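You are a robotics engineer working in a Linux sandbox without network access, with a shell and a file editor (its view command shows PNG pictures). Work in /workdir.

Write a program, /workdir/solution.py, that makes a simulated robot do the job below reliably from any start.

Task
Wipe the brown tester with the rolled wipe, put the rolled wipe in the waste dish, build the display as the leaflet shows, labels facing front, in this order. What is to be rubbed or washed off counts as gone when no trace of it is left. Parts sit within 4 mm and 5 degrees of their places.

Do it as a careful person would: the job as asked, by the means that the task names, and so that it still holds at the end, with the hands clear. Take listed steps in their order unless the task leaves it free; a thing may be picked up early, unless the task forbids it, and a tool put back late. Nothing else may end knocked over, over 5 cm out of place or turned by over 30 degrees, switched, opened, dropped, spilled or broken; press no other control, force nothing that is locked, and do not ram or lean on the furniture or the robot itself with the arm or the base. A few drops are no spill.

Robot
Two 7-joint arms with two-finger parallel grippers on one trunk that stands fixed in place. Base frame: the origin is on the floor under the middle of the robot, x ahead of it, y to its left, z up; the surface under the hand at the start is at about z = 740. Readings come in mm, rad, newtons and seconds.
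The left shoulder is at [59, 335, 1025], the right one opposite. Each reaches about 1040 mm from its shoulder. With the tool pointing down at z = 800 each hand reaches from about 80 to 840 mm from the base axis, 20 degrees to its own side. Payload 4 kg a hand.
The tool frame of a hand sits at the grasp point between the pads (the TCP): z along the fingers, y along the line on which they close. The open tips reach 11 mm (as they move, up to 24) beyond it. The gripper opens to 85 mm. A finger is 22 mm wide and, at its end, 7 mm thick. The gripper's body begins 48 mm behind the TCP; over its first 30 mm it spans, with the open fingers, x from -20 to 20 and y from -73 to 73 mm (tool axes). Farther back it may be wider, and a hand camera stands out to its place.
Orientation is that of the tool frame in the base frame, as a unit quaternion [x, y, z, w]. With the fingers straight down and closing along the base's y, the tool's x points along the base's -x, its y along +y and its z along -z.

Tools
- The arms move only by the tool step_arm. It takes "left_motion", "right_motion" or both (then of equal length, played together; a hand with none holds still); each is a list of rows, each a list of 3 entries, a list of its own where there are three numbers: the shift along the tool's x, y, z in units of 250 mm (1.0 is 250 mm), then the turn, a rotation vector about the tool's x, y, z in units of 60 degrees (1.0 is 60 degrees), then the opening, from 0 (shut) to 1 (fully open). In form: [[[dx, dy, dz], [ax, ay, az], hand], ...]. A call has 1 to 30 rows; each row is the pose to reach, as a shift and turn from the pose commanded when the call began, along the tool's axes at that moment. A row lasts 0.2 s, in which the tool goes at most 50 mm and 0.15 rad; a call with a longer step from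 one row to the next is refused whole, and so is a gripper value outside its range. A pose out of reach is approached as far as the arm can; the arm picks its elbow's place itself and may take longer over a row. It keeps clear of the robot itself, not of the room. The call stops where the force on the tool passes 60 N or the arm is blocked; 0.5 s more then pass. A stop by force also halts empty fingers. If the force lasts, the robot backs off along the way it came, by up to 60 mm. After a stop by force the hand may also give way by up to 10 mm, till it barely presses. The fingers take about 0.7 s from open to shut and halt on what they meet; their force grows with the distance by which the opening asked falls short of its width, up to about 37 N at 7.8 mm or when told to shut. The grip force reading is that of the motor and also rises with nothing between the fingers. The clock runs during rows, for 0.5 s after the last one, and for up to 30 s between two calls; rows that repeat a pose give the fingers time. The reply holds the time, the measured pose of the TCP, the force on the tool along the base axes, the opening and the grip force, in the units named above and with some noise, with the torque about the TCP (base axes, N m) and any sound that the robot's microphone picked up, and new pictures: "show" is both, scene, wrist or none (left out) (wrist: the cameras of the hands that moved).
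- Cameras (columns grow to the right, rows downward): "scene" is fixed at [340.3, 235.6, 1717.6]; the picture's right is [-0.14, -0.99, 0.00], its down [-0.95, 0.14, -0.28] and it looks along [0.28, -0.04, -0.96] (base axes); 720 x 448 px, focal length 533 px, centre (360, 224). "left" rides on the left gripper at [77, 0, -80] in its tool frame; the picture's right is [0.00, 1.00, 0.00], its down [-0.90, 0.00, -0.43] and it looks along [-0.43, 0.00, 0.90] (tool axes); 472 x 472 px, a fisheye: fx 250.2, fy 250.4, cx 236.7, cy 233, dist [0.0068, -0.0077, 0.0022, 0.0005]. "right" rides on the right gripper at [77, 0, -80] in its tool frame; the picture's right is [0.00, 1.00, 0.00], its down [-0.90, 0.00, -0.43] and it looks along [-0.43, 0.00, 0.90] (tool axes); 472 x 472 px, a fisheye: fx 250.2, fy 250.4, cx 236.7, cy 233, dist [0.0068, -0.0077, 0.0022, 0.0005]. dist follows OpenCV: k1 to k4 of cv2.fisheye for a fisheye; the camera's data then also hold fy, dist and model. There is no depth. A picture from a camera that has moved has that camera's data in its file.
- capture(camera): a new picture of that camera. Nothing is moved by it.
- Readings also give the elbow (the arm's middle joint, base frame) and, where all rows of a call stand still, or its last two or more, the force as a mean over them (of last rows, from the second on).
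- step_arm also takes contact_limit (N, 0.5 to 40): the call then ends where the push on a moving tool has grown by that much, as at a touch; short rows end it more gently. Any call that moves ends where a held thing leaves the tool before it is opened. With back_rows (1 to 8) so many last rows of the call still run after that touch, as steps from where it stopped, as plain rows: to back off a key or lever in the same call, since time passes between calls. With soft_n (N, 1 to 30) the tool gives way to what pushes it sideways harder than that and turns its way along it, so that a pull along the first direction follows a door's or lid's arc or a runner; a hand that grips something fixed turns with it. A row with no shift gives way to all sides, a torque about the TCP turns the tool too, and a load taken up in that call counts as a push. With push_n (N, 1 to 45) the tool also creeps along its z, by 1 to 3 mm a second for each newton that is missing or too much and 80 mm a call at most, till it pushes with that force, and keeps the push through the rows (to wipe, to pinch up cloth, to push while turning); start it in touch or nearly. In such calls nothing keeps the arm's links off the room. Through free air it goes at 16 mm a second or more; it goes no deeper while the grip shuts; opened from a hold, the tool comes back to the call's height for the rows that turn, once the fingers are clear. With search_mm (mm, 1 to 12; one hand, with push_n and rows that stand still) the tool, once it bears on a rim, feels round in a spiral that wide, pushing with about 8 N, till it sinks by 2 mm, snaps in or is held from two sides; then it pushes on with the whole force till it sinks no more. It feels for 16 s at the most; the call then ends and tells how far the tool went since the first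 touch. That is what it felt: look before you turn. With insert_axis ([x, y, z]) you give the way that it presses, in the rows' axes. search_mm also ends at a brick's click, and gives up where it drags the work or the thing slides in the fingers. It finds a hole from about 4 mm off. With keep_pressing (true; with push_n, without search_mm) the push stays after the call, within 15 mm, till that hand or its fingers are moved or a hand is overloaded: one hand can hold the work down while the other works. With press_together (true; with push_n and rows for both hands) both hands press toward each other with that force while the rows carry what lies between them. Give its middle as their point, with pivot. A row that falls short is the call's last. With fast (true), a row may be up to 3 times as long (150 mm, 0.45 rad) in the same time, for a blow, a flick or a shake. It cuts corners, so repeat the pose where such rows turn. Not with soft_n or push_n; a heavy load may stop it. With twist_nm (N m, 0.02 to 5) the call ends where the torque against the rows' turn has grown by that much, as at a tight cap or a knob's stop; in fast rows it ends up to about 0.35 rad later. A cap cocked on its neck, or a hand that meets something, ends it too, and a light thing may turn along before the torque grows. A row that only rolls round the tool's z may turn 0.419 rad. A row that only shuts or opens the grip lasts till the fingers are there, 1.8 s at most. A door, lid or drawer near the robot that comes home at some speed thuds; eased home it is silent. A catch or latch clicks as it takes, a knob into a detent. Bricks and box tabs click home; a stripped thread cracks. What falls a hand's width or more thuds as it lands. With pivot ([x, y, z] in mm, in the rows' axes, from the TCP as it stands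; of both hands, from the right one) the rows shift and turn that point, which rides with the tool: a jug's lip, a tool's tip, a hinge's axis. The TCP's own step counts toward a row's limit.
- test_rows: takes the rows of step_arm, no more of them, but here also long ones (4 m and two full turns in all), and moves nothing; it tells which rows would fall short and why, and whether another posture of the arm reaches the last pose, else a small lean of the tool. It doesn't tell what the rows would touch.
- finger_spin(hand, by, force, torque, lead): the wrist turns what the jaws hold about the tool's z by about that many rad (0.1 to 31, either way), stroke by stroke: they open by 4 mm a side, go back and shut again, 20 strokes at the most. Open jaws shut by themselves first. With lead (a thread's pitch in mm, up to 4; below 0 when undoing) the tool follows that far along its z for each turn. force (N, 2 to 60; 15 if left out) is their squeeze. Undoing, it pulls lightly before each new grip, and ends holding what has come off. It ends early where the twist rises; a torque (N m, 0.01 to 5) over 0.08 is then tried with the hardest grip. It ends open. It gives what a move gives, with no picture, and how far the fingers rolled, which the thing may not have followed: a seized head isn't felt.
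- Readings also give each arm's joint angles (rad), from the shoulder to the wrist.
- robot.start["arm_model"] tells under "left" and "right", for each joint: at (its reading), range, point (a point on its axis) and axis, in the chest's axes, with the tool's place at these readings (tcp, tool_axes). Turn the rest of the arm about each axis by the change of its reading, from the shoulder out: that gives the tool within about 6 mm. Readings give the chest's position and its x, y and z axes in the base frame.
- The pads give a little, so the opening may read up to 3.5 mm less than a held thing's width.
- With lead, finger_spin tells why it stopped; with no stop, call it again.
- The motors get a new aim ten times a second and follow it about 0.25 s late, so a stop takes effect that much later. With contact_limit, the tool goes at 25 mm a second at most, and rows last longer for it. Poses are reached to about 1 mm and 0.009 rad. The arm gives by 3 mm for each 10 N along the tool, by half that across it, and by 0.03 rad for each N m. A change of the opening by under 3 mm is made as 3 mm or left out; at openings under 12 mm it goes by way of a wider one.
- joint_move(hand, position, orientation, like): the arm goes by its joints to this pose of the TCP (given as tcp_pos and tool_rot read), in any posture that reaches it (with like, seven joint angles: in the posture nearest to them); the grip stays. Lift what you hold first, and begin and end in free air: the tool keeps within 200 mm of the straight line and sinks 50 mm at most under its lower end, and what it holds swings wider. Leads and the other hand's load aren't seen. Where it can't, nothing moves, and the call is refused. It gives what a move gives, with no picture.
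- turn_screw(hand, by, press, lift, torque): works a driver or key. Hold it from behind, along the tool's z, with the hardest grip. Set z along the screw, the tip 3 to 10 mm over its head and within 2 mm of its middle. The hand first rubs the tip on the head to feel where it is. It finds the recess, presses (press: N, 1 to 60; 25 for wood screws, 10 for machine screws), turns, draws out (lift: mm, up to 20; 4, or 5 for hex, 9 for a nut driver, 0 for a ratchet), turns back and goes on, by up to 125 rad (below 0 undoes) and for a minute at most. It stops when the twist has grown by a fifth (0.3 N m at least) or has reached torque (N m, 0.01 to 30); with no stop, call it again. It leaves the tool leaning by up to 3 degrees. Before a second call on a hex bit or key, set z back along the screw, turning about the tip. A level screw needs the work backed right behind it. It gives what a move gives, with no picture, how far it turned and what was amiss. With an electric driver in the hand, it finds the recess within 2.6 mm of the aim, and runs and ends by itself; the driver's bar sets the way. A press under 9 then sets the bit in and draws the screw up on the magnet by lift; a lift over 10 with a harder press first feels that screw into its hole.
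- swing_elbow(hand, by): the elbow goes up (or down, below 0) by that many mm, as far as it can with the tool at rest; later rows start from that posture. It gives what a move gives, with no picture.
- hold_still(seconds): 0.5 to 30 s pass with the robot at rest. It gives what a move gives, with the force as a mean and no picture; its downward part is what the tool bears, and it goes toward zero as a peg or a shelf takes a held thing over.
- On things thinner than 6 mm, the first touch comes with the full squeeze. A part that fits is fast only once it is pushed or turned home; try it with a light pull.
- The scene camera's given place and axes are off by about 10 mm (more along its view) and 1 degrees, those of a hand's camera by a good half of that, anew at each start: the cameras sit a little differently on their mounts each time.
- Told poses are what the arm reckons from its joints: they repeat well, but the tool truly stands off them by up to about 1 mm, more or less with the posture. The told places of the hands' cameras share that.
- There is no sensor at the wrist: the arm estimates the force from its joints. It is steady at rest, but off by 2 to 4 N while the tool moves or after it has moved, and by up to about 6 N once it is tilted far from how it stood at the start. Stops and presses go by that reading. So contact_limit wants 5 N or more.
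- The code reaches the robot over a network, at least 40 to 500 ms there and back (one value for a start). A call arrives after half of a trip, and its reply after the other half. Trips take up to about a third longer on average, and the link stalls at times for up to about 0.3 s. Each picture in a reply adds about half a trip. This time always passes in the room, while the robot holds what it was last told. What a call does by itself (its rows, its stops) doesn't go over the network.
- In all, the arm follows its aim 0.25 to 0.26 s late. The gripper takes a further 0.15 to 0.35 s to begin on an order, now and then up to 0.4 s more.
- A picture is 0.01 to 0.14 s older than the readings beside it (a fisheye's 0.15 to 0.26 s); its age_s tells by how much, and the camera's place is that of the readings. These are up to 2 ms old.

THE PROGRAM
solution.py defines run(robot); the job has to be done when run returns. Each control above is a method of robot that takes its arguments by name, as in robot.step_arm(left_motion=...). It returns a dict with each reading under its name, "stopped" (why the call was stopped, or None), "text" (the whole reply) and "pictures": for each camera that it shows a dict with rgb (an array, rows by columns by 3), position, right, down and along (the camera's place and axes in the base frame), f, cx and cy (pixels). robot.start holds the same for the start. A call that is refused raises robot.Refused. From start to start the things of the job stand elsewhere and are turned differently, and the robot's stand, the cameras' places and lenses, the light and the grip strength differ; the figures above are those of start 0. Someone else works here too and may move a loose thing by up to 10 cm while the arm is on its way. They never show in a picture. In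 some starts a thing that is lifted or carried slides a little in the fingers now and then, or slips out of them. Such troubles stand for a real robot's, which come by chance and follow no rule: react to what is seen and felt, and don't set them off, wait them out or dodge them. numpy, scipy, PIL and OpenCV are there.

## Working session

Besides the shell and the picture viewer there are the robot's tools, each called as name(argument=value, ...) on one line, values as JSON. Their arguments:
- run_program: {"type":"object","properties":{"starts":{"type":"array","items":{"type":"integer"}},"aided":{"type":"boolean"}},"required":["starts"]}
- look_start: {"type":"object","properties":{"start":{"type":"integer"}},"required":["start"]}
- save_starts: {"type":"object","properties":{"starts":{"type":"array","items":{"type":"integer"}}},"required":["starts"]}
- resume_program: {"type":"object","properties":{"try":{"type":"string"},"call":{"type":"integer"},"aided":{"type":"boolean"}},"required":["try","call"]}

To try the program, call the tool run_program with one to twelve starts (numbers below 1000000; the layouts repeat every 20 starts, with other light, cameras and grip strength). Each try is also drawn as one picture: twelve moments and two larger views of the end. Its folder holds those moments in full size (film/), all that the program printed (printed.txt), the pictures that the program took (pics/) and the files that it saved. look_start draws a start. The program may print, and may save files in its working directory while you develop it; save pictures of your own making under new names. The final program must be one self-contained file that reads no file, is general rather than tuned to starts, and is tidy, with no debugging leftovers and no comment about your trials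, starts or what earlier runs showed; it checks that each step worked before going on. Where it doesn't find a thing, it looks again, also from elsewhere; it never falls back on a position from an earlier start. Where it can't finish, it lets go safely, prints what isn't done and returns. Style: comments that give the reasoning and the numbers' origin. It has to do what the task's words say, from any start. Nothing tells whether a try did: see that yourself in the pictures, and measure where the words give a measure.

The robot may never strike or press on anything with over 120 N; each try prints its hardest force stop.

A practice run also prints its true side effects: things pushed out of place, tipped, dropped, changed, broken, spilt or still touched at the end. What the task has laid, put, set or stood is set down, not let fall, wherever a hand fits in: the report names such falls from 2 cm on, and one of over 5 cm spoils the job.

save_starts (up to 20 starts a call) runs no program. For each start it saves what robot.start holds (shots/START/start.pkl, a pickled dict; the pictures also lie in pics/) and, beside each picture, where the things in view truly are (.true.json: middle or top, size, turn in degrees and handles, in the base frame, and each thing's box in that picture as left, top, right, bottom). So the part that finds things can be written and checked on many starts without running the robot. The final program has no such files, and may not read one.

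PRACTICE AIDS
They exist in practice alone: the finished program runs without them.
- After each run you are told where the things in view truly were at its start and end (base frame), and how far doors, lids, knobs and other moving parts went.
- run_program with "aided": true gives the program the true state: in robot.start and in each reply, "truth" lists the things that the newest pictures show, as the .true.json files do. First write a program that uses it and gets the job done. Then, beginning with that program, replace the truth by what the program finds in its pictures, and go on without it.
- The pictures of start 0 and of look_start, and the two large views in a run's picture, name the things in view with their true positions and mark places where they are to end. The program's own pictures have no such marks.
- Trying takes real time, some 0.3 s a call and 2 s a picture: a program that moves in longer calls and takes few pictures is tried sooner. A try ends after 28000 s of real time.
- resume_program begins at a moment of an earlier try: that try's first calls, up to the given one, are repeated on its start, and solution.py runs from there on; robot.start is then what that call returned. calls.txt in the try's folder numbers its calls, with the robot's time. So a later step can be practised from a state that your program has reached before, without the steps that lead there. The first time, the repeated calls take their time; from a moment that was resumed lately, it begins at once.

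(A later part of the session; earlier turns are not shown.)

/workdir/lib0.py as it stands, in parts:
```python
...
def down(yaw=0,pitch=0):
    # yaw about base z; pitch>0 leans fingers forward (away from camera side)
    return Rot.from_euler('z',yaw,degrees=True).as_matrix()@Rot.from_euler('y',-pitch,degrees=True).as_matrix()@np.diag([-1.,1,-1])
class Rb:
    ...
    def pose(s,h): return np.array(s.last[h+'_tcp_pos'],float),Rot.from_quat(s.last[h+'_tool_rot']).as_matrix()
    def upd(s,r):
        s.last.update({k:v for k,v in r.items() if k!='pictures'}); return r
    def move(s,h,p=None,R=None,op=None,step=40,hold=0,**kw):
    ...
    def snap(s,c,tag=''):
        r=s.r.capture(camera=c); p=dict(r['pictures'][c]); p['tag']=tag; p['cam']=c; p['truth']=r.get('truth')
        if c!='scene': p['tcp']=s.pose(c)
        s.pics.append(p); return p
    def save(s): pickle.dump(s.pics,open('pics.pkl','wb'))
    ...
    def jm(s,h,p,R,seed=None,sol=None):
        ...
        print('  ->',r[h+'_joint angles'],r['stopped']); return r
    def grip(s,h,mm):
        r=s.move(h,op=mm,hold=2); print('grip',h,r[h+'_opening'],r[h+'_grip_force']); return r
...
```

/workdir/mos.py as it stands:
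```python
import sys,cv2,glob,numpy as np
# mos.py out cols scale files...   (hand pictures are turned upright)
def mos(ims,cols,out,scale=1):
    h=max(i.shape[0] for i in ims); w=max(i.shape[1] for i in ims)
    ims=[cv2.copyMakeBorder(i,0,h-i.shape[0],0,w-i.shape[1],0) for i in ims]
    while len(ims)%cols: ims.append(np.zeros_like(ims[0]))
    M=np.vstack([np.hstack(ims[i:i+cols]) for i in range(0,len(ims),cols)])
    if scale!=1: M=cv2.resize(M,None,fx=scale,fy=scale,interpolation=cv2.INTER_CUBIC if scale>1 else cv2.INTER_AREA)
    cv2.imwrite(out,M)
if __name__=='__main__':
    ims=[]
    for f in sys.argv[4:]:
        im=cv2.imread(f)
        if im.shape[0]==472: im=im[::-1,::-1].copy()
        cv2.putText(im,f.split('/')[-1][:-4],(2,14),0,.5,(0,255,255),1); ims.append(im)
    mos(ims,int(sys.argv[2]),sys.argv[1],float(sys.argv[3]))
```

View /workdir/v/a.png

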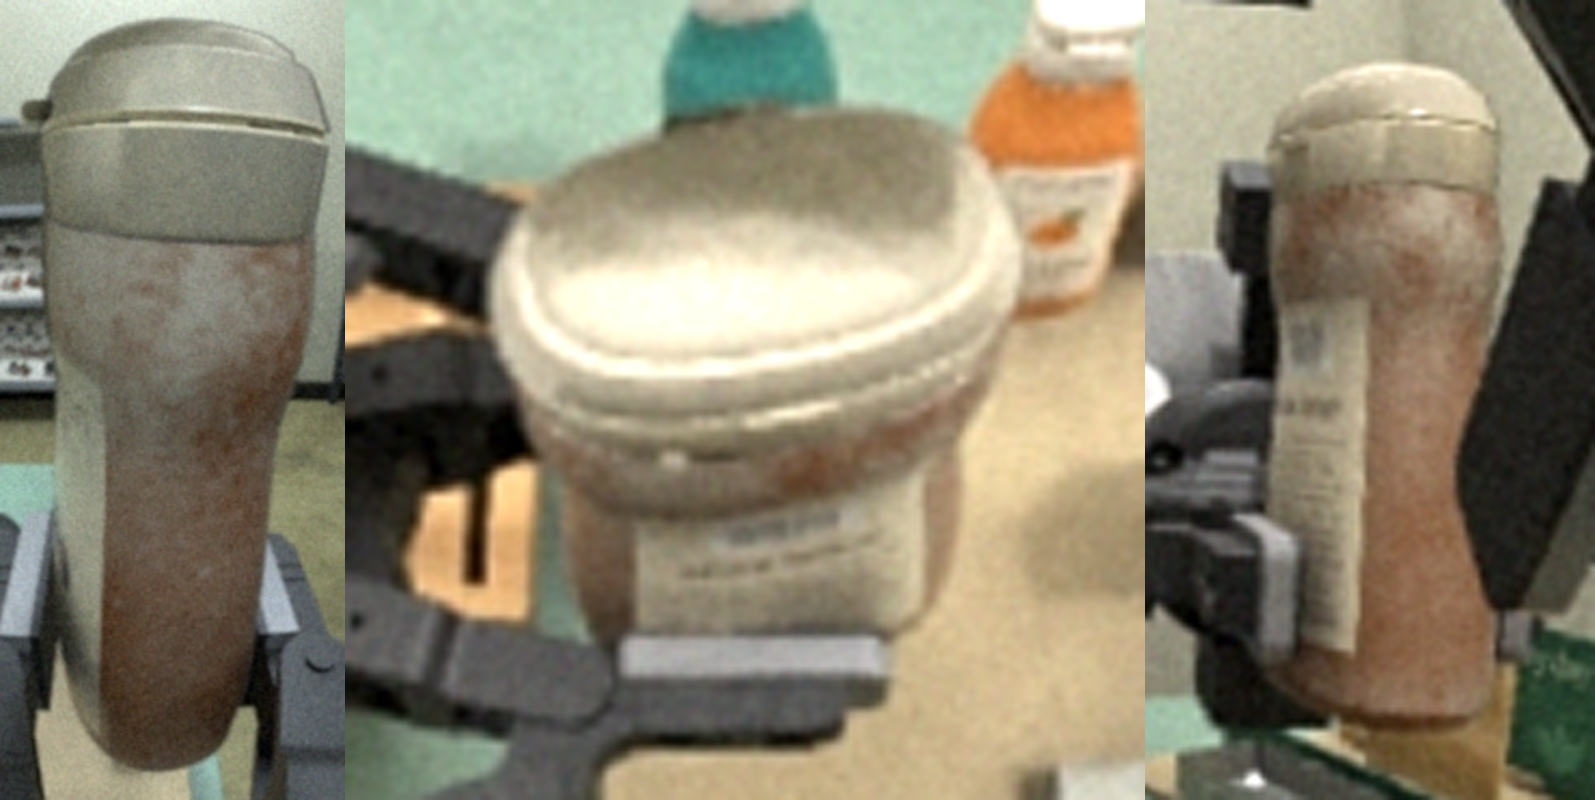

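```bash
cd /workdir; sed -i 's/s.open={h:min(1,s.last\[h+._opening.\]\/85) for h in(.left.,.right.)}/s.open={h:(0 if s.last[h+"_grip_force"]>10 else min(1,s.last[h+"_opening"]\/85)) for h in("left","right")}/; s/,r\[.text.\]\[:300\] if not r\[.stopped.\] else ..)/,[l for l in r["text"].split("\\n") if not l.startswith(("left_","right_","time","chest"))],r[h+"_joint angles"])/' lib0.py; grep -n "s.open={\|print('off" lib0.py; cat kin.py lib0.py > solution.py; cat >> solution.py <<'E'
def run(robot):
    b=Rb(robot)
    b.move('left',[500,60,970],down(90,-90))
    b.move('right',[497,-156,900],down(90),op=50); b.snap('right')
    b.move('right',[497,-156,773],step=20); b.snap('right');b.grip('right',0);b.snap('right')
    b.move('right',[497,-156,900],step=20); b.snap('right'); b.snap('left')
    b.move('right',[500,-100,1040],down(0)); b.snap('right'); b.snap('left')
    b.move('right',[500,55,1120],down(0)); b.snap('right'); b.snap('left')
    r=b.move('right',[500,55,1060],step=5,contact_limit=6); print(r['text']); b.snap('left')
    p=b.pose('right')[0]
    rows=[[[0,s*20/250,0],[0,0,0],0] for s in [.5,1,.5,0,-.5,-1,-.5,0]*3]
    r=b.upd(robot.step_arm(right_motion=rows,push_n=5)); print(r['text']); b.snap('left')
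    b.move('right',[500,-50,1120]); b.snap('left'); b.snap('right')
    b.save()
E
```

```text
8:        s.r=robot; s.last=dict(robot.start); s.open={h:(0 if s.last[h+"_grip_force"]>10 else min(1,s.last[h+"_opening"]/85)) for h in("left","right")}; s.pics=[]
26:        if np.linalg.norm(e)>3: print('off',h,e.round(1),[l for l in r["text"].split("\n") if not l.startswith(("left_","right_","time","chest"))],r[h+"_joint angles"])
```

resume_program(try="004_start0", call=16)

```text
start 0: the program ran to its end; ended at 66 s after 23 calls; force stops 0; side effects: display brown is still touched; picture: runs/005_start0/film.png
truly, at the start (base frame, mm): rolled wipe middle [497.0, -156.0, 757.0], its own corners [[496.0, -103.0, 764.0], [491.0, -123.0, 762.0], [506.0, -126.0, 749.0], [508.0, -101.0, 752.0]], 11% lying open; brown tester middle [528.0, -33.0, 801.0], turned 179.0 degrees; display dish top [591.0, 452.0, 752.0], turned -66.0 degrees; side cheek middle [696.0, 582.0, 810.0], turned -66.0 degrees; side cheek middle [689.0, 480.0, 810.0], turned -66.0 degrees; header card middle [757.0, 559.0, 805.0], turned -66.0 degrees; front rail middle [628.0, 502.0, 764.0], turned -66.0 degrees; pink tester middle [681.0, -176.0, 816.0], turned 52.0 degrees; teal tester middle [688.0, -17.0, 816.0], turned -78.0 degrees; orange tester middle [668.0, -102.0, 816.0], turned -85.0 degrees; grey tester middle [572.0, -178.0, 801.0], turned 122.0 degrees; brown tester's flip lid middle [528.0, -32.0, 858.0], turned to -0.0 degrees (shut 0.0, open 150.0); grey tester's flip lid middle [573.0, -177.0, 858.0], turned to -0.0 degrees (shut 0.0, open 150.0); orange tester's flip lid middle [667.0, -102.0, 887.0], turned to -0.0 degrees (shut 0.0, open 150.0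); display base middle [625.0, 170.0, 763.0], turned -90.0 degrees; pink tester's flip lid middle [682.0, -177.0, 887.0], turned to -0.0 degrees (shut 0.0, open 150.0)
truly, at the end (base frame, mm): rolled wipe middle [497.0, -156.0, 757.0], its own corners [[496.0, -103.0, 764.0], [491.0, -123.0, 762.0], [506.0, -126.0, 749.0], [508.0, -101.0, 752.0]], 11% lying open; brown tester middle [500.0, 51.0, 998.0], turned 90.0 degrees; side cheek middle [696.0, 582.0, 810.0], turned -66.0 degrees; side cheek middle [689.0, 480.0, 810.0], turned -66.0 degrees; header card middle [757.0, 559.0, 805.0], turned -66.0 degrees; front rail middle [628.0, 502.0, 764.0], turned -66.0 degrees; pink tester middle [681.0, -176.0, 816.0], turned 52.0 degrees; teal tester middle [688.0, -17.0, 816.0], turned -78.0 degrees; orange tester middle [668.0, -102.0, 816.0], turned -85.0 degrees; grey tester middle [572.0, -178.0, 801.0], turned 122.0 degrees; brown tester's flip lid middle [499.0, 44.0, 1054.0], turned to -0.0 degrees (shut 0.0, open 150.0); teal tester's flip lid middle [687.0, -17.0, 887.0], turned to -0.0 degrees (shut 0.0, open 150.0); orange tester's flip lid middle [667.0, -102.0, 887.0], turned to -0.0 degrees (shut 0.0, open 150.0); grey tester's flip lid middle [573.0, -177.0, 858.0], turned to -0.0 degrees (shut 0.0, open 150.0); display base middle [625.0, 170.0, 763.0], turned -90.0 degrees; parts board middle [593.0, -103.0, 744.0], turned -90.0 degrees
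truly, parts that move: brown tester's flip lid turns from 0 (shut) to 150 (open) degrees: -0 at the start, -0 to -0 on the way, -0 at the end; grey tester's flip lid turns from 0 (shut) to 150 (open) degrees: -0 at the start, -0 to -0 on the way, -0 at the end; orange tester's flip lid turns from 0 (shut) to 150 (open) degrees: -0 at the start, -0 to -0 on the way, -0 at the end; pink tester's flip lid turns from 0 (shut) to 150 (open) degrees: -0 at the start, -0 to -0 on the way, -0 at the end; teal tester's flip lid turns from 0 (shut) to 150 (open) degrees: -0 at the start, -0 to -0 on the way, -0 at the end
 end (1 is at the shoulder); short by 10.0 mm and 0.0 rad)', "right joints allow a turn about the tool's z of: [6.109, 0.0]"] [-0.208, 1.693, -2.039, 1.726, 1.634, 2.049, 3.058]
grip right 0.0 29.1
STOP stopped in row 9 (right hand): the force on the tool changed by as much as was asked; the commanded pose now lies on the row's line, as far along as the tool got
off right [-0.7  0.8 26.3] ["right joints allow a turn about the tool's z of: [5.411, -1.047]", "stopped in row 9 (right hand): the force on the tool changed by as much as was asked; the commanded pose now lies on the row's line, as far along as the tool got"] [0.415, 0.901, -1.218, 0.667, 0.888, 1.895, 2.066]
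time: 56.0
left_tcp_pos: [499.6, 59.9, 968.1]
left_tool_rot: [-0.5, 0.5, -0.5, -0.5]
left_ft_force: [3.4, -3.4, -0.4]
left_torque: [-0.14, 0.07, -0.98]
left_opening: 36.0
left_grip_force: 36.9
left_joint angles: [-0.798, 1.588, -1.36, 1.843, -0.26, 0.55, 1.96]
left_elbow: [347.0, 638.1, 1024.1]
right_tcp_pos: [499.3, 55.8, 1086.3]
right_tool_rot: [0.001, 1.0, 0.001, 0.0]
right_ft_force: [0.9, 0.0, -0.6]
right_torque: [-0.1, 0.14, 0.05]
right_opening: 0.0
right_grip_force: 26.6
right_joint angles: [0.415, 0.901, -1.218, 0.667, 0.888, 1.895, 2.066]
right_elbow: [362.0, -206.8, 1291.0]
right joints allow a turn about the tool's z of: [5.411, -1.047]
chest position: [-0.1, -0.0, 1024.7]
chest axes: [[1.0, 0.0, 0.0], [0.0, 1.0, 0.0], [0.0, 0.0, 1.0]]
stopped in row 9 (right hand): the force on the tool changed by as much as was asked; the commanded pose now lies on the row's line, as far along as the tool got
time: 62.4
left_tcp_pos: [499.7, 60.6, 966.5]
left_tool_rot: [0.5, -0.5, 0.5, 0.5]
left_ft_force: [2.3, -0.2, 0.1]
left_torque: [-0.01, -0.09, -0.77]
left_opening: 33.5
left_grip_force: 36.4
left_joint angles: [-0.799, 1.595, -1.358, 1.841, -0.257, 0.552, 1.962]
left_elbow: [345.9, 638.9, 1020.9]
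right_tcp_pos: [499.7, 54.8, 1083.6]
right_tool_rot: [0.001, 1.0, 0.001, 0.002]
right_ft_force: [0.7, -1.4, 5.4]
right_torque: [-0.1, 0.06, -0.04]
right_opening: 0.0
right_grip_force: 27.0
right_joint angles: [0.41, 0.885, -1.166, 0.689, 0.841, 1.868, 2.072]
right_elbow: [359.0, -209.8, 1295.9]
right joints allow a turn about the tool's z of: [5.411, -1.047]
chest position: [-0.1, -0.0, 1024.7]
chest axes: [[1.0, 0.0, 0.0], [0.0, 1.0, 0.0], [0.0, 0.0, 1.0]]
off right [ 0.   0.7 -3. ] ["right joints allow a turn about the tool's z of: [5.585, -1.047]"] [0.11, 0.759, -1.265, 0.911, 0.752, 1.85, 2.128]
```

```bash
cd /workdir; cat > kin.py <<'E'
import numpy as np
from scipy.spatial.transform import Rotation as Rot
UPPER,FORE,HAND=420.8,314.4,309.5
SHOULDER={'left':np.array([60,335.4,1024.7]),'right':np.array([60,-335.4,1024.7])}
SIGNS={'left':np.array([-1,1,1,1,1,1,1.]),'right':np.array([1,1,-1,1,-1,1,-1.])}
LIMIT=np.array([3.054,2.199,3.054,2.53,3.054,2.042,3.054])
def zyz(M,flip):
    s=-1 if flip else 1
    return np.stack([np.arctan2(s*M[:,1,2],s*M[:,0,2]),s*np.arccos(np.clip(M[:,2,2],-1,1)),np.arctan2(s*M[:,2,1],-s*M[:,2,0])],1)
def postures(h,p,R):
    S=SHOULDER[h]; d=np.asarray(p)-HAND*R[:,2]-S; L=np.linalg.norm(d)
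    if L>UPPER+FORE-1: return None
    n=d/L; up=np.array([0,0,1.])-n[2]*n; up/=np.linalg.norm(up); side=np.cross(up,n)
    a=(UPPER**2-FORE**2+L*L)/(2*L); r=np.sqrt(UPPER**2-a*a)
    sw=np.radians(np.arange(-100,101,4.))[:,None]
    E=a*n+r*(np.cos(sw)*up+np.sin(sw)*side); u=E/UPPER; f=(d-E)/FORE
    y=np.cross(u,f); y/=np.linalg.norm(y,axis=1)[:,None]
    q4=np.arccos(np.clip((u*f).sum(1),-1,1))[:,None]
    sh=zyz(np.stack([np.cross(y,u),y,u],2),False)
    M=np.stack([np.cross(y,f),y,f],1)@R@np.diag([-1,-1,1.])
    Q=np.vstack([np.hstack([sh,q4,zyz(M,fl)]) for fl in(False,True)])*SIGNS[h]
    return Q,np.vstack([E,E])+S,np.r_[sw[:,0],sw[:,0]]
def best_posture(h,p,R,q0=None):
    o=postures(h,p,R)
    if o is None: return None,1e9
    Q,E,sw=o; m=LIMIT-np.abs(Q)
    want=np.array([.6,.3,.6,.15,.6,.25,.6])
    c=(np.maximum(0,1-m/want)**2).sum(1)*3+100*(m<.03).any(1)+.5*(sw-(.35 if h=='left' else -.35))**2+np.maximum(0,1100-E[:,2])/50
    if q0 is not None: c+=.05*np.abs(Q-q0).sum(1)
    i=c.argmin(); return Q[i],c[i]
E
python - <<'E'
import re
s=open('lib0.py').read()
a=s.index('    def jm('); b=s.index('    def grip(')
s=s[:a]+'''    def jm(s,h,p,R):
        q,c=best_posture(h,p,R,np.array(s.last[h+'_joint angles']))
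        r=s.upd(s.r.joint_move(hand=h,position=[float(v) for v in p],orientation=[float(v) for v in Rot.from_matrix(R).as_quat()],like=[float(v) for v in q]))
        print('jm',h,q.round(2),round(c,1),np.abs(r[h+'_joint angles']-q).max().round(2),r['stopped']); return r
'''+s[b:]
open('lib0.py','w').write(s)
E
cat kin.py lib0.py > solution.py; cat >> solution.py <<'E'
def brief(r): print({k:v for k,v in r.items() if k.endswith(('tcp_pos','ft_force','opening','stopped'))})
def run(robot):
    b=Rb(robot)
    b.move('left',[500,60,970],down(90,-90))
    b.jm('right',[497,-156,900],down(-90)); b.move('right',op=50); b.snap('right')
    b.move('right',[497,-156,773],step=20); b.snap('right');b.grip('right',0);b.snap('right')
    b.move('right',[497,-156,900],step=20); b.snap('right'); b.snap('left')
    b.jm('right',[500,-100,1040],down(0)); b.snap('right'); b.snap('left')
    b.move('right',[500,55,1120],down(0)); b.snap('right'); b.snap('left')
    r=b.move('right',[500,55,1060],step=5,contact_limit=6); brief(r); b.snap('left')
    p=b.pose('right')[0]
    rows=[[[0,s*20/250,0],[0,0,0],0] for s in [.5,1,.5,0,-.5,-1,-.5,0]*3]
    r=b.upd(robot.step_arm(right_motion=rows,push_n=4)); brief(r); b.snap('left')
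    b.move('right',[500,-50,1120]); b.snap('left'); b.snap('right')
    b.save()
E
```

```text
(no output)
```

resume_program(try="004_start0", call=16)

```text
start 0: the program ran to its end; ended at 73 s after 24 calls; force stops 0; side effects: display brown is still touched; display wipe is still touched; picture: runs/006_start0/film.png
truly, at the start (base frame, mm): rolled wipe middle [497.0, -156.0, 757.0], its own corners [[496.0, -103.0, 764.0], [491.0, -123.0, 762.0], [506.0, -126.0, 749.0], [508.0, -101.0, 752.0]], 11% lying open; brown tester middle [528.0, -33.0, 801.0], turned 179.0 degrees; display dish top [591.0, 452.0, 752.0], turned -66.0 degrees; side cheek middle [696.0, 582.0, 810.0], turned -66.0 degrees; side cheek middle [689.0, 480.0, 810.0], turned -66.0 degrees; header card middle [757.0, 559.0, 805.0], turned -66.0 degrees; front rail middle [628.0, 502.0, 764.0], turned -66.0 degrees; pink tester middle [681.0, -176.0, 816.0], turned 52.0 degrees; teal tester middle [688.0, -17.0, 816.0], turned -78.0 degrees; orange tester middle [668.0, -102.0, 816.0], turned -85.0 degrees; grey tester middle [572.0, -178.0, 801.0], turned 122.0 degrees; brown tester's flip lid middle [528.0, -32.0, 858.0], turned to -0.0 degrees (shut 0.0, open 150.0); grey tester's flip lid middle [573.0, -177.0, 858.0], turned to -0.0 degrees (shut 0.0, open 150.0); orange tester's flip lid middle [667.0, -102.0, 887.0], turned to -0.0 degrees (shut 0.0, open 150.0); display base middle [625.0, 170.0, 763.0], turned -90.0 degrees; pink tester's flip lid middle [682.0, -177.0, 887.0], turned to -0.0 degrees (shut 0.0, open 150.0)
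truly, at the end (base frame, mm): rolled wipe middle [499.0, -51.0, 1108.0], its own corners [[448.0, -57.0, 1116.0], [468.0, -55.0, 1113.0], [475.0, -44.0, 1086.0], [447.0, -48.0, 1095.0]], 7% lying open; brown tester middle [499.0, 33.0, 993.0], turned 90.0 degrees; side cheek middle [696.0, 582.0, 810.0], turned -66.0 degrees; side cheek middle [689.0, 480.0, 810.0], turned -66.0 degrees; header card middle [757.0, 559.0, 805.0], turned -66.0 degrees; front rail middle [628.0, 502.0, 764.0], turned -66.0 degrees; pink tester middle [681.0, -176.0, 816.0], turned 52.0 degrees; teal tester middle [688.0, -17.0, 816.0], turned -78.0 degrees; orange tester middle [668.0, -102.0, 816.0], turned -85.0 degrees; grey tester middle [574.0, -172.0, 801.0], turned 101.0 degrees; brown tester's flip lid middle [499.0, 2.0, 1040.0], turned to -0.0 degrees (shut 0.0, open 150.0); teal tester's flip lid middle [687.0, -17.0, 887.0], turned to -0.0 degrees (shut 0.0, open 150.0); orange tester's flip lid middle [667.0, -102.0, 887.0], turned to -0.0 degrees (shut 0.0, open 150.0); grey tester's flip lid middle [574.0, -172.0, 858.0], turned to -0.0 degrees (shut 0.0, open 150.0); display base middle [625.0, 170.0, 763.0], turned -90.0 degrees; parts board middle [593.0, -103.0, 744.0], turned -90.0 degrees
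truly, parts that move: brown tester's flip lid turns from 0 (shut) to 150 (open) degrees: -0 at the start, -0 to -0 on the way, -0 at the end; grey tester's flip lid turns from 0 (shut) to 150 (open) degrees: -0 at the start, -0 to -0 on the way, -0 at the end; orange tester's flip lid turns from 0 (shut) to 150 (open) degrees: -0 at the start, -0 to -0 on the way, -0 at the end; pink tester's flip lid turns from 0 (shut) to 150 (open) degrees: -0 at the start, -0 to -0 on the way, -0 at the end; teal tester's flip lid turns from 0 (shut) to 150 (open) degrees: -0 at the start, -0 to -0 on the way, -0 at the end
jm right [-0.11  0.65 -0.8   1.64  0.52  1.07  0.72] 0.2 0.03 None
grip right 4.5 37.2
jm right [ 0.03  0.57 -0.82  1.27  0.41  1.47  2.33] 0.1 0.02 None
STOP stopped in row 10 (right hand): the force on the tool changed by as much as was asked; the commanded pose now lies on the row's line, as far along as the tool got
off right [-0.1  0.4 26.8] ["right joints allow a turn about the tool's z of: [5.585, -0.873]", "stopped in row 10 (right hand): the force on the tool changed by as much as was asked; the commanded pose now lies on the row's line, as far along as the tool got"] [0.501, 0.792, -0.724, 0.667, 0.504, 1.796, 2.206]
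{'stopped': "stopped in row 10 (right hand): the force on the tool changed by as much as was asked; the commanded pose now lies on the row's line, as far along as the tool got", 'left_tcp_pos': [499.7, 60.0, 967.1], 'left_ft_force': [3.1, -1.3, 0.6], 'left_opening': 36.0, 'right_tcp_pos': [499.9, 55.4, 1086.8], 'right_ft_force': [1.3, 0.6, 0.5], 'right_opening': 4.0}
{'stopped': None, 'left_tcp_pos': [499.9, 60.0, 967.2], 'left_ft_force': [3.2, -2.7, -0.1], 'left_opening': 34.0, 'right_tcp_pos': [500.5, 55.2, 1066.4], 'right_ft_force': [1.3, 0.6, -1.8], 'right_opening': 4.0}
```

```bash
cd /workdir; P=runs/006_start0/pics; python mos.py v/a.png 5 0.8 $(ls $P/*.png | grep -v 000_ | grep -v scene)
```

```text
(no output)
```

View /workdir/v/a.png

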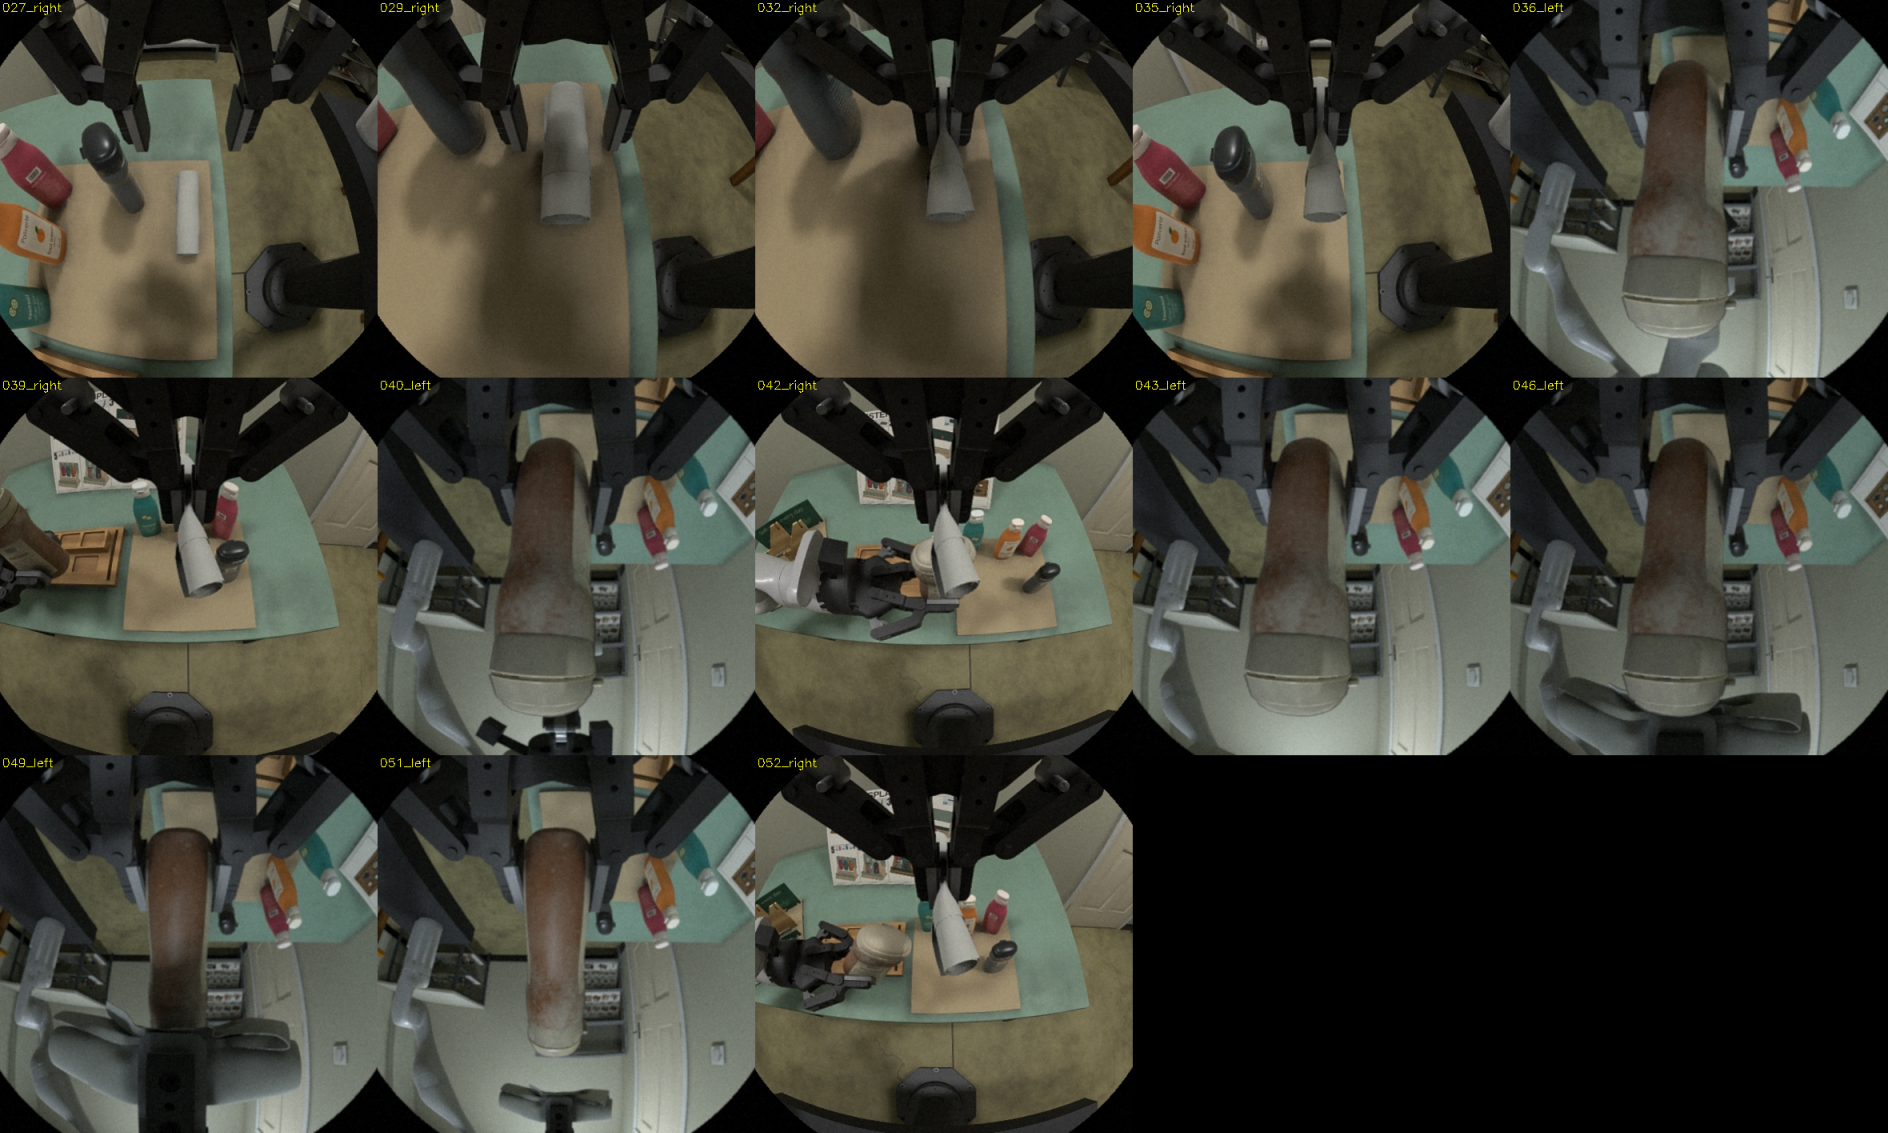

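```bash
cd /workdir; cat runs/006_start0/calls.txt | tr '\n' ';'; cat kin.py lib0.py > solution.py; cat >> solution.py <<'E'
def brief(r): print({k:v for k,v in r.items() if k.endswith(('tcp_pos','ft_force','opening','stopped'))})
def run(robot):
    b=Rb(robot)
    b.move('right',[500,-156,1000])
    b.move('left',[500,60,930],np.array([[1,0,0],[0,0,1],[0,-1,0.]]).T)
    def look():
        b.move('right',[570,0,1030],down(-90)); b.move('right',[545,0,1000],down(-90),hold=2); b.snap('right'); b.snap('left')
    look()
    for k in range(3):
        b.move('right',[560,55,1000],down(-90))
        r=b.move('right',[560,55,955],step=5,contact_limit=5); brief(r); b.snap('left')
        rows=[[[0,s*12/250,0],[0,0,0],0] for s in [.5,1,.5,0,-.5,-1,-.5,0]*3]
        r=b.upd(robot.step_arm(right_motion=rows,push_n=4)); brief(r)
        b.move('right',[560,55,1030]); look()
    b.save()
E
```

```text
1 3.3 s step_arm;2 5.9 s step_arm;3 8.2 s step_arm;4 10.5 s step_arm;5 13.5 s step_arm;6 17.7 s joint_move;7 18.1 s capture;8 18.8 s capture;9 21.5 s step_arm;10 21.9 s capture;11 24.5 s step_arm;12 26.6 s step_arm;13 28.3 s step_arm;14 28.8 s capture;15 29.4 s capture;16 31.5 s step_arm;17 33.0 s step_arm;18 38.0 s joint_move;19 39.8 s step_arm;20 40.2 s capture;21 42.8 s step_arm;22 43.2 s capture;23 45.8 s step_arm;24 46.2 s capture;25 48.8 s step_arm;26 49.2 s capture;27 49.9 s capture;28 55.8 s joint_move;29 56.2 s capture;30 56.9 s capture;31 59.0 s step_arm;32 59.4 s capture;33 60.1 s capture;34 63.2 s step_arm;35 63.7 s capture;36 69.7 s step_arm;37 70.1 s capture;38 72.0 s step_arm;39 72.4 s capture;40 73.0 s capture;
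```

resume_program(try="006_start0", call=25)

```text
start 0: the program ran to its end; ended at 108 s after 33 calls; force stops 0; side effects: display brown is still touched; display wipe is still touched; picture: runs/007_start0/film.png
truly, at the start (base frame, mm): rolled wipe middle [497.0, -156.0, 757.0], its own corners [[496.0, -103.0, 764.0], [491.0, -123.0, 762.0], [506.0, -126.0, 749.0], [508.0, -101.0, 752.0]], 11% lying open; brown tester middle [528.0, -33.0, 801.0], turned 179.0 degrees; display dish top [591.0, 452.0, 752.0], turned -66.0 degrees; side cheek middle [696.0, 582.0, 810.0], turned -66.0 degrees; side cheek middle [689.0, 480.0, 810.0], turned -66.0 degrees; header card middle [757.0, 559.0, 805.0], turned -66.0 degrees; front rail middle [628.0, 502.0, 764.0], turned -66.0 degrees; pink tester middle [681.0, -176.0, 816.0], turned 52.0 degrees; teal tester middle [688.0, -17.0, 816.0], turned -78.0 degrees; orange tester middle [668.0, -102.0, 816.0], turned -85.0 degrees; grey tester middle [572.0, -178.0, 801.0], turned 122.0 degrees; brown tester's flip lid middle [528.0, -32.0, 858.0], turned to -0.0 degrees (shut 0.0, open 150.0); grey tester's flip lid middle [573.0, -177.0, 858.0], turned to -0.0 degrees (shut 0.0, open 150.0); orange tester's flip lid middle [667.0, -102.0, 887.0], turned to -0.0 degrees (shut 0.0, open 150.0); display base middle [625.0, 170.0, 763.0], turned -90.0 degrees; pink tester's flip lid middle [682.0, -177.0, 887.0], turned to -0.0 degrees (shut 0.0, open 150.0)
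truly, at the end (base frame, mm): rolled wipe middle [544.0, 0.0, 986.0], its own corners [[547.0, 52.0, 993.0], [541.0, 32.0, 992.0], [555.0, 25.0, 972.0], [552.0, 51.0, 980.0]], 7% lying open; brown tester middle [532.0, 60.0, 922.0], turned 98.0 degrees; display dish top [591.0, 452.0, 752.0], turned -66.0 degrees; side cheek middle [696.0, 582.0, 810.0], turned -66.0 degrees; side cheek middle [689.0, 480.0, 810.0], turned -66.0 degrees; header card middle [757.0, 559.0, 805.0], turned -66.0 degrees; front rail middle [628.0, 502.0, 764.0], turned -66.0 degrees; pink tester middle [681.0, -176.0, 816.0], turned 52.0 degrees; teal tester middle [688.0, -17.0, 816.0], turned -78.0 degrees; orange tester middle [668.0, -102.0, 816.0], turned -85.0 degrees; grey tester middle [574.0, -172.0, 801.0], turned 101.0 degrees; brown tester's flip lid middle [588.0, 69.0, 917.0], turned to -0.0 degrees (shut 0.0, open 150.0); teal tester's flip lid middle [687.0, -17.0, 887.0], turned to -0.0 degrees (shut 0.0, open 150.0); orange tester's flip lid middle [667.0, -102.0, 887.0], turned to -0.0 degrees (shut 0.0, open 150.0); grey tester's flip lid middle [574.0, -172.0, 858.0], turned to -0.0 degrees (shut 0.0, open 150.0); display base middle [625.0, 170.0, 763.0], turned -90.0 degrees
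truly, parts that move: brown tester's flip lid turns from 0 (shut) to 150 (open) degrees: -0 at the start, -0 to -0 on the way, -0 at the end; grey tester's flip lid turns from 0 (shut) to 150 (open) degrees: -0 at the start, -0 to -0 on the way, -0 at the end; orange tester's flip lid turns from 0 (shut) to 150 (open) degrees: -0 at the start, -0 to -0 on the way, -0 at the end; pink tester's flip lid turns from 0 (shut) to 150 (open) degrees: -0 at the start, -0 to -0 on the way, -0 at the end; teal tester's flip lid turns from 0 (shut) to 150 (open) degrees: -0 at the start, -0 to -0 on the way, -0 at the end
as much as was asked; the commanded pose now lies on the row's line, as far along as the tool got"] [0.414, 0.942, -0.731, 0.799, 0.567, 1.539, 0.656]
{'stopped': "stopped in row 9 (right hand): the force on the tool changed by as much as was asked; the commanded pose now lies on the row's line, as far along as the tool got", 'left_tcp_pos': [499.8, 59.2, 927.6], 'left_ft_force': [3.3, -1.6, 0.8], 'left_opening': 34.8, 'right_tcp_pos': [560.5, 54.7, 962.7], 'right_ft_force': [1.1, 0.6, 0.7], 'right_opening': 4.5}
{'stopped': None, 'left_tcp_pos': [500.3, 59.6, 926.2], 'left_ft_force': [4.5, -3.3, 0.2], 'left_opening': 34.5, 'right_tcp_pos': [560.2, 54.5, 960.8], 'right_ft_force': [-0.6, 1.4, 3.5], 'right_opening': 4.5}
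off right [-0.6  0.3 -3. ] ["right joints allow a turn about the tool's z of: [4.014, -2.443]"] [0.485, 0.925, -0.689, 0.579, 0.543, 1.737, 0.724]
STOP stopped in row 10 (right hand): the force on the tool changed by as much as was asked; the commanded pose now lies on the row's line, as far along as the tool got
off right [1.  0.1 4.9] ["right joints allow a turn about the tool's z of: [4.014, -2.443]", "stopped in row 10 (right hand): the force on the tool changed by as much as was asked; the commanded pose now lies on the row's line, as far along as the tool got"] [0.426, 0.939, -0.698, 0.803, 0.548, 1.531, 0.663]
{'stopped': "stopped in row 10 (right hand): the force on the tool changed by as much as was asked; the commanded pose now lies on the row's line, as far along as the tool got", 'left_tcp_pos': [500.2, 59.9, 925.0], 'left_ft_force': [3.2, -4.3, 0.5], 'left_opening': 34.5, 'right_tcp_pos': [561.0, 55.1, 959.9], 'right_ft_force': [0.8, -0.5, 0.5], 'right_opening': 4.5}
{'stopped': None, 'left_tcp_pos': [500.7, 60.0, 923.6], 'left_ft_force': [3.7, -0.8, -1.3], 'left_opening': 34.5, 'right_tcp_pos': [559.3, 55.6, 957.8], 'right_ft_force': [0.4, -0.2, 5.4], 'right_opening': 4.5}
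off right [ 0.5 -0.3 -3.2] ["right joints allow a turn about the tool's z of: [4.014, -2.443]"] [0.49, 0.92, -0.663, 0.583, 0.522, 1.73, 0.731]
{'stopped': None, 'left_tcp_pos': [500.0, 59.7, 923.5], 'left_ft_force': [3.2, -3.1, 1.6], 'left_opening': 34.5, 'right_tcp_pos': [560.3, 54.9, 957.5], 'right_ft_force': [0.3, 0.5, 3.5], 'right_opening': 4.5}
{'stopped': None, 'left_tcp_pos': [500.5, 60.2, 924.5], 'left_ft_force': [4.0, -2.3, -0.3], 'left_opening': 34.5, 'right_tcp_pos': [560.2, 54.9, 958.8], 'right_ft_force': [-0.3, -0.7, 2.5], 'right_opening': 4.5}
```

```bash
cd /workdir; P=runs/007_start0/pics; ls $P/*.png | tr '\n' ' ' | sed 's/runs[^ ]*pics.//g'; python mos.py v/a.png 4 1 $(ls $P/*.png | grep -v 000_ | grep right | tail -4) $(ls $P/*.png | grep -v 000_ | grep left | tail -7 | sed -n '1p;2p;3p;7p')
```

```text
041_right.png 042_left.png 046_left.png 052_right.png 053_left.png 057_left.png 064_right.png 065_left.png 069_left.png 075_right.png 076_left.png 
```

View /workdir/v/a.png

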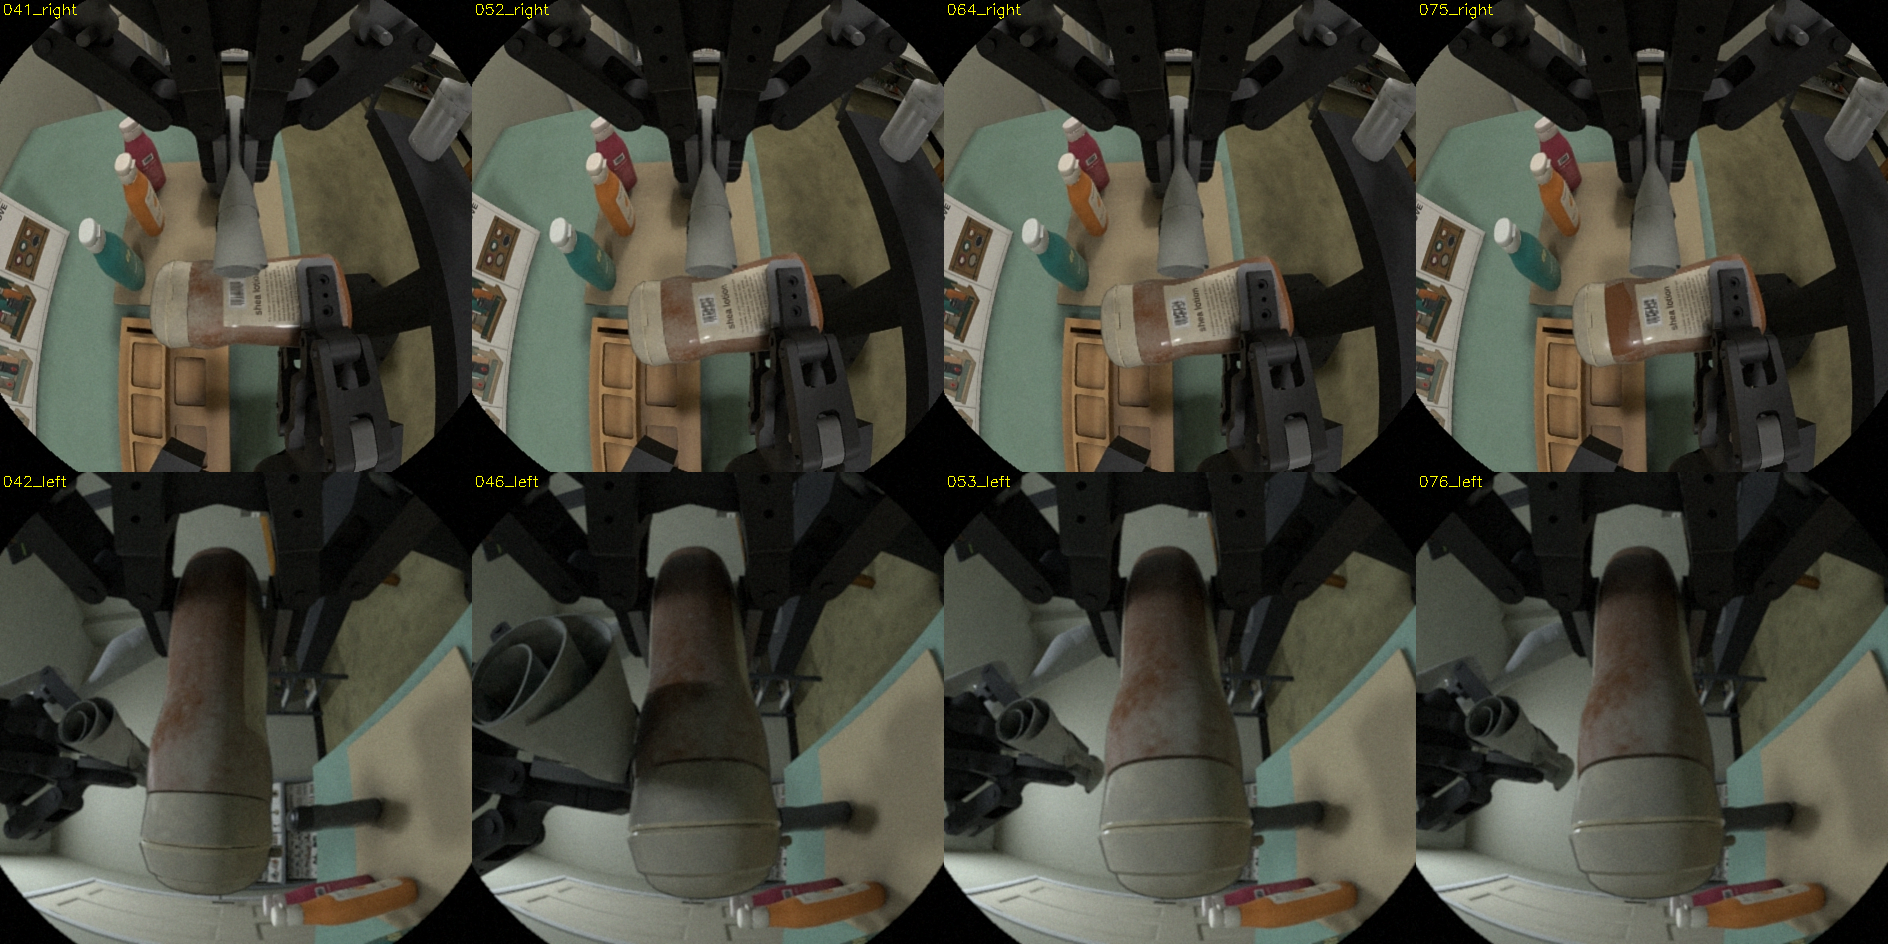

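```bash
cd /workdir; python - <<'E'
import cv2,numpy as np
from mos import mos
o=[]
for n in ('041','052','064','075'):
    a=cv2.imread(f'runs/007_start0/pics/{n}_right.png')[::-1,::-1][245:375,145:360]
    o.append(np.clip(a*1.4,0,255).astype(np.uint8))
mos(o,2,'v/a.png',4)
E
```

```text
(no output)
```

View /workdir/v/a.png

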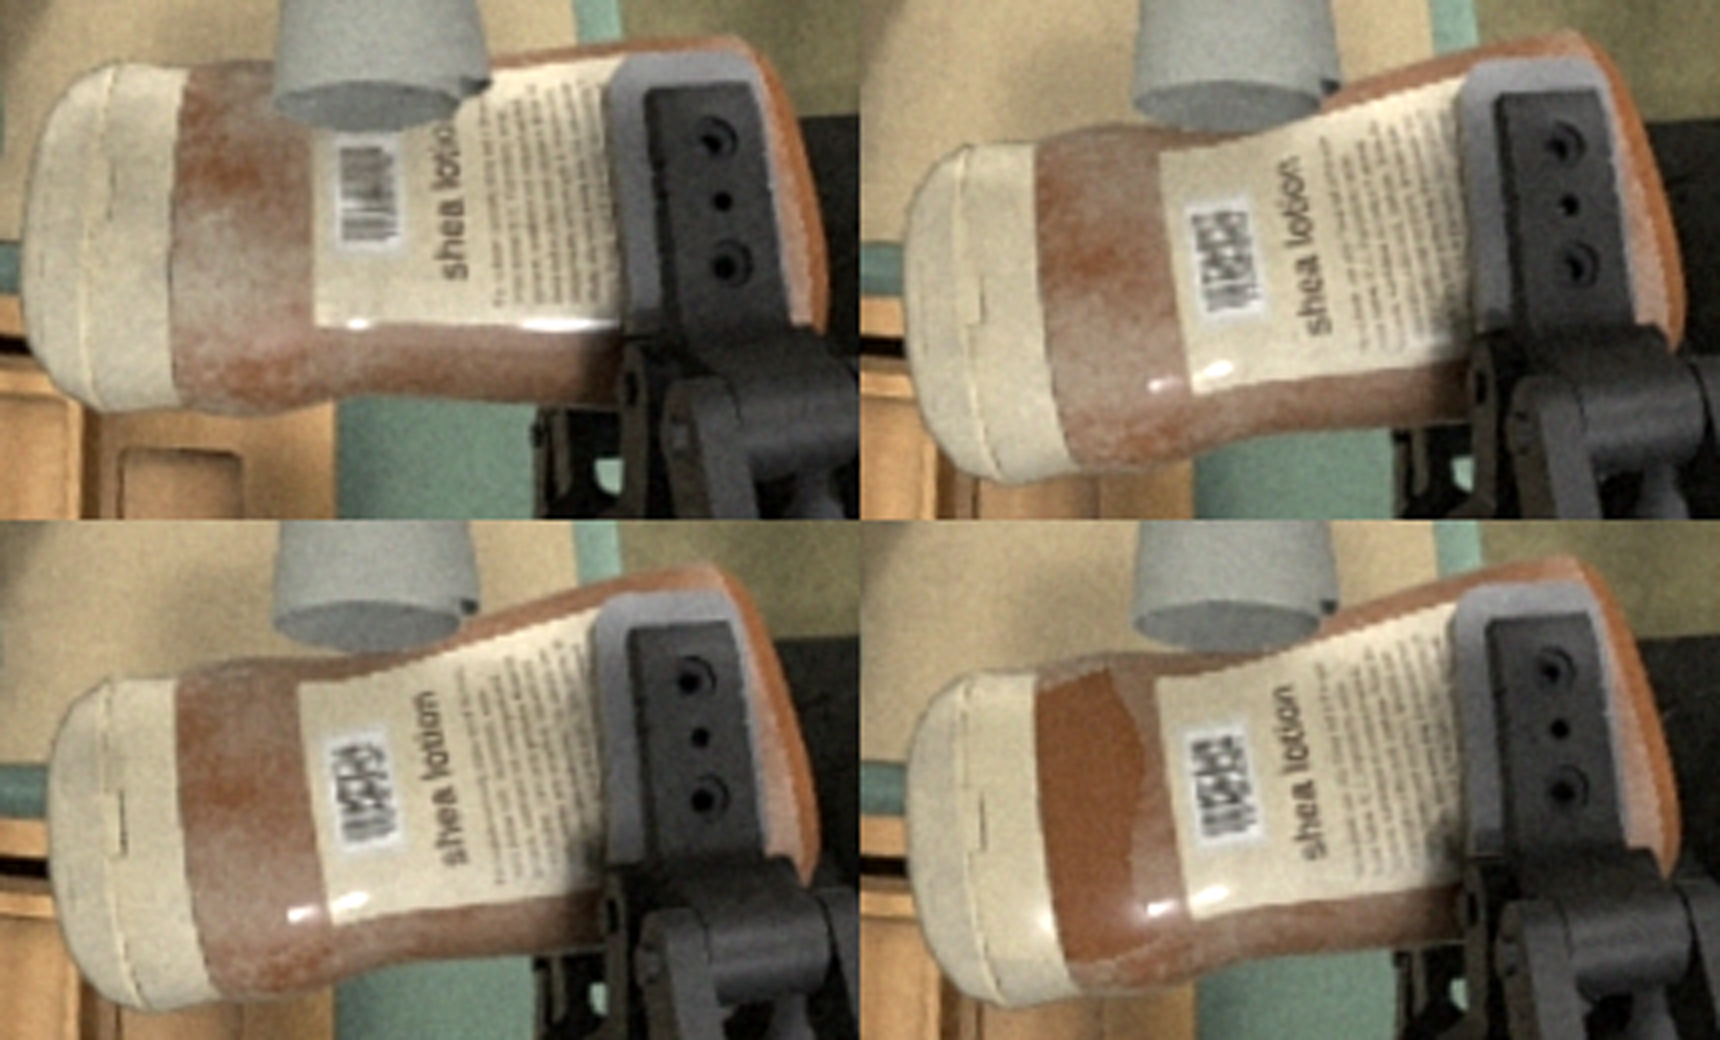

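```bash
cd /workdir; tail -1 runs/007_start0/calls.txt; cat kin.py lib0.py > solution.py; cat >> solution.py <<'E'
def brief(r): print({k:v for k,v in r.items() if k.endswith(('tcp_pos','ft_force'))})
def run(robot):
    b=Rb(robot)
    def look():
        b.move('right',[545,-10,1000],down(-90),hold=2); b.snap('right')
    def path(h,pts,**kw):
        p0,R0=b.pose(h)
        return b.upd(robot.step_arm(**{h+'_motion':[[list(R0.T@(np.array(p)-p0)/250),[0,0,0],0] for p in pts]},**kw))
    # brush: camera-side end of the roll pointing down by 35 degrees
    R=down(-90,35); tip=np.array([50,0,22.])
    for k in range(3):
        c=np.array([535,60,932.])-R@tip
        b.move('right',c+[0,0,40],R); b.move('right',c,R,step=10); b.snap('left') if k==0 else 0
        r=path('right',[c+[8*np.cos(a),18*np.sin(a),0] for a in np.arange(30)*np.pi/3]); brief(r)
        b.move('right',c+[0,0,60]); look()
    for k in range(3):
        b.move('right',[540,60,1000],down(-90)); b.move('right',[540,60,962],step=10)
        rows=[[[0,s*10/250,0],[0,0,0],0] for s in [1,-1]*15]
        r=b.upd(robot.step_arm(right_motion=rows,push_n=4)); brief(r)
        b.move('right',[540,60,1010]); look()
    b.save()
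E
```

```text
58 107.5 s capture
```

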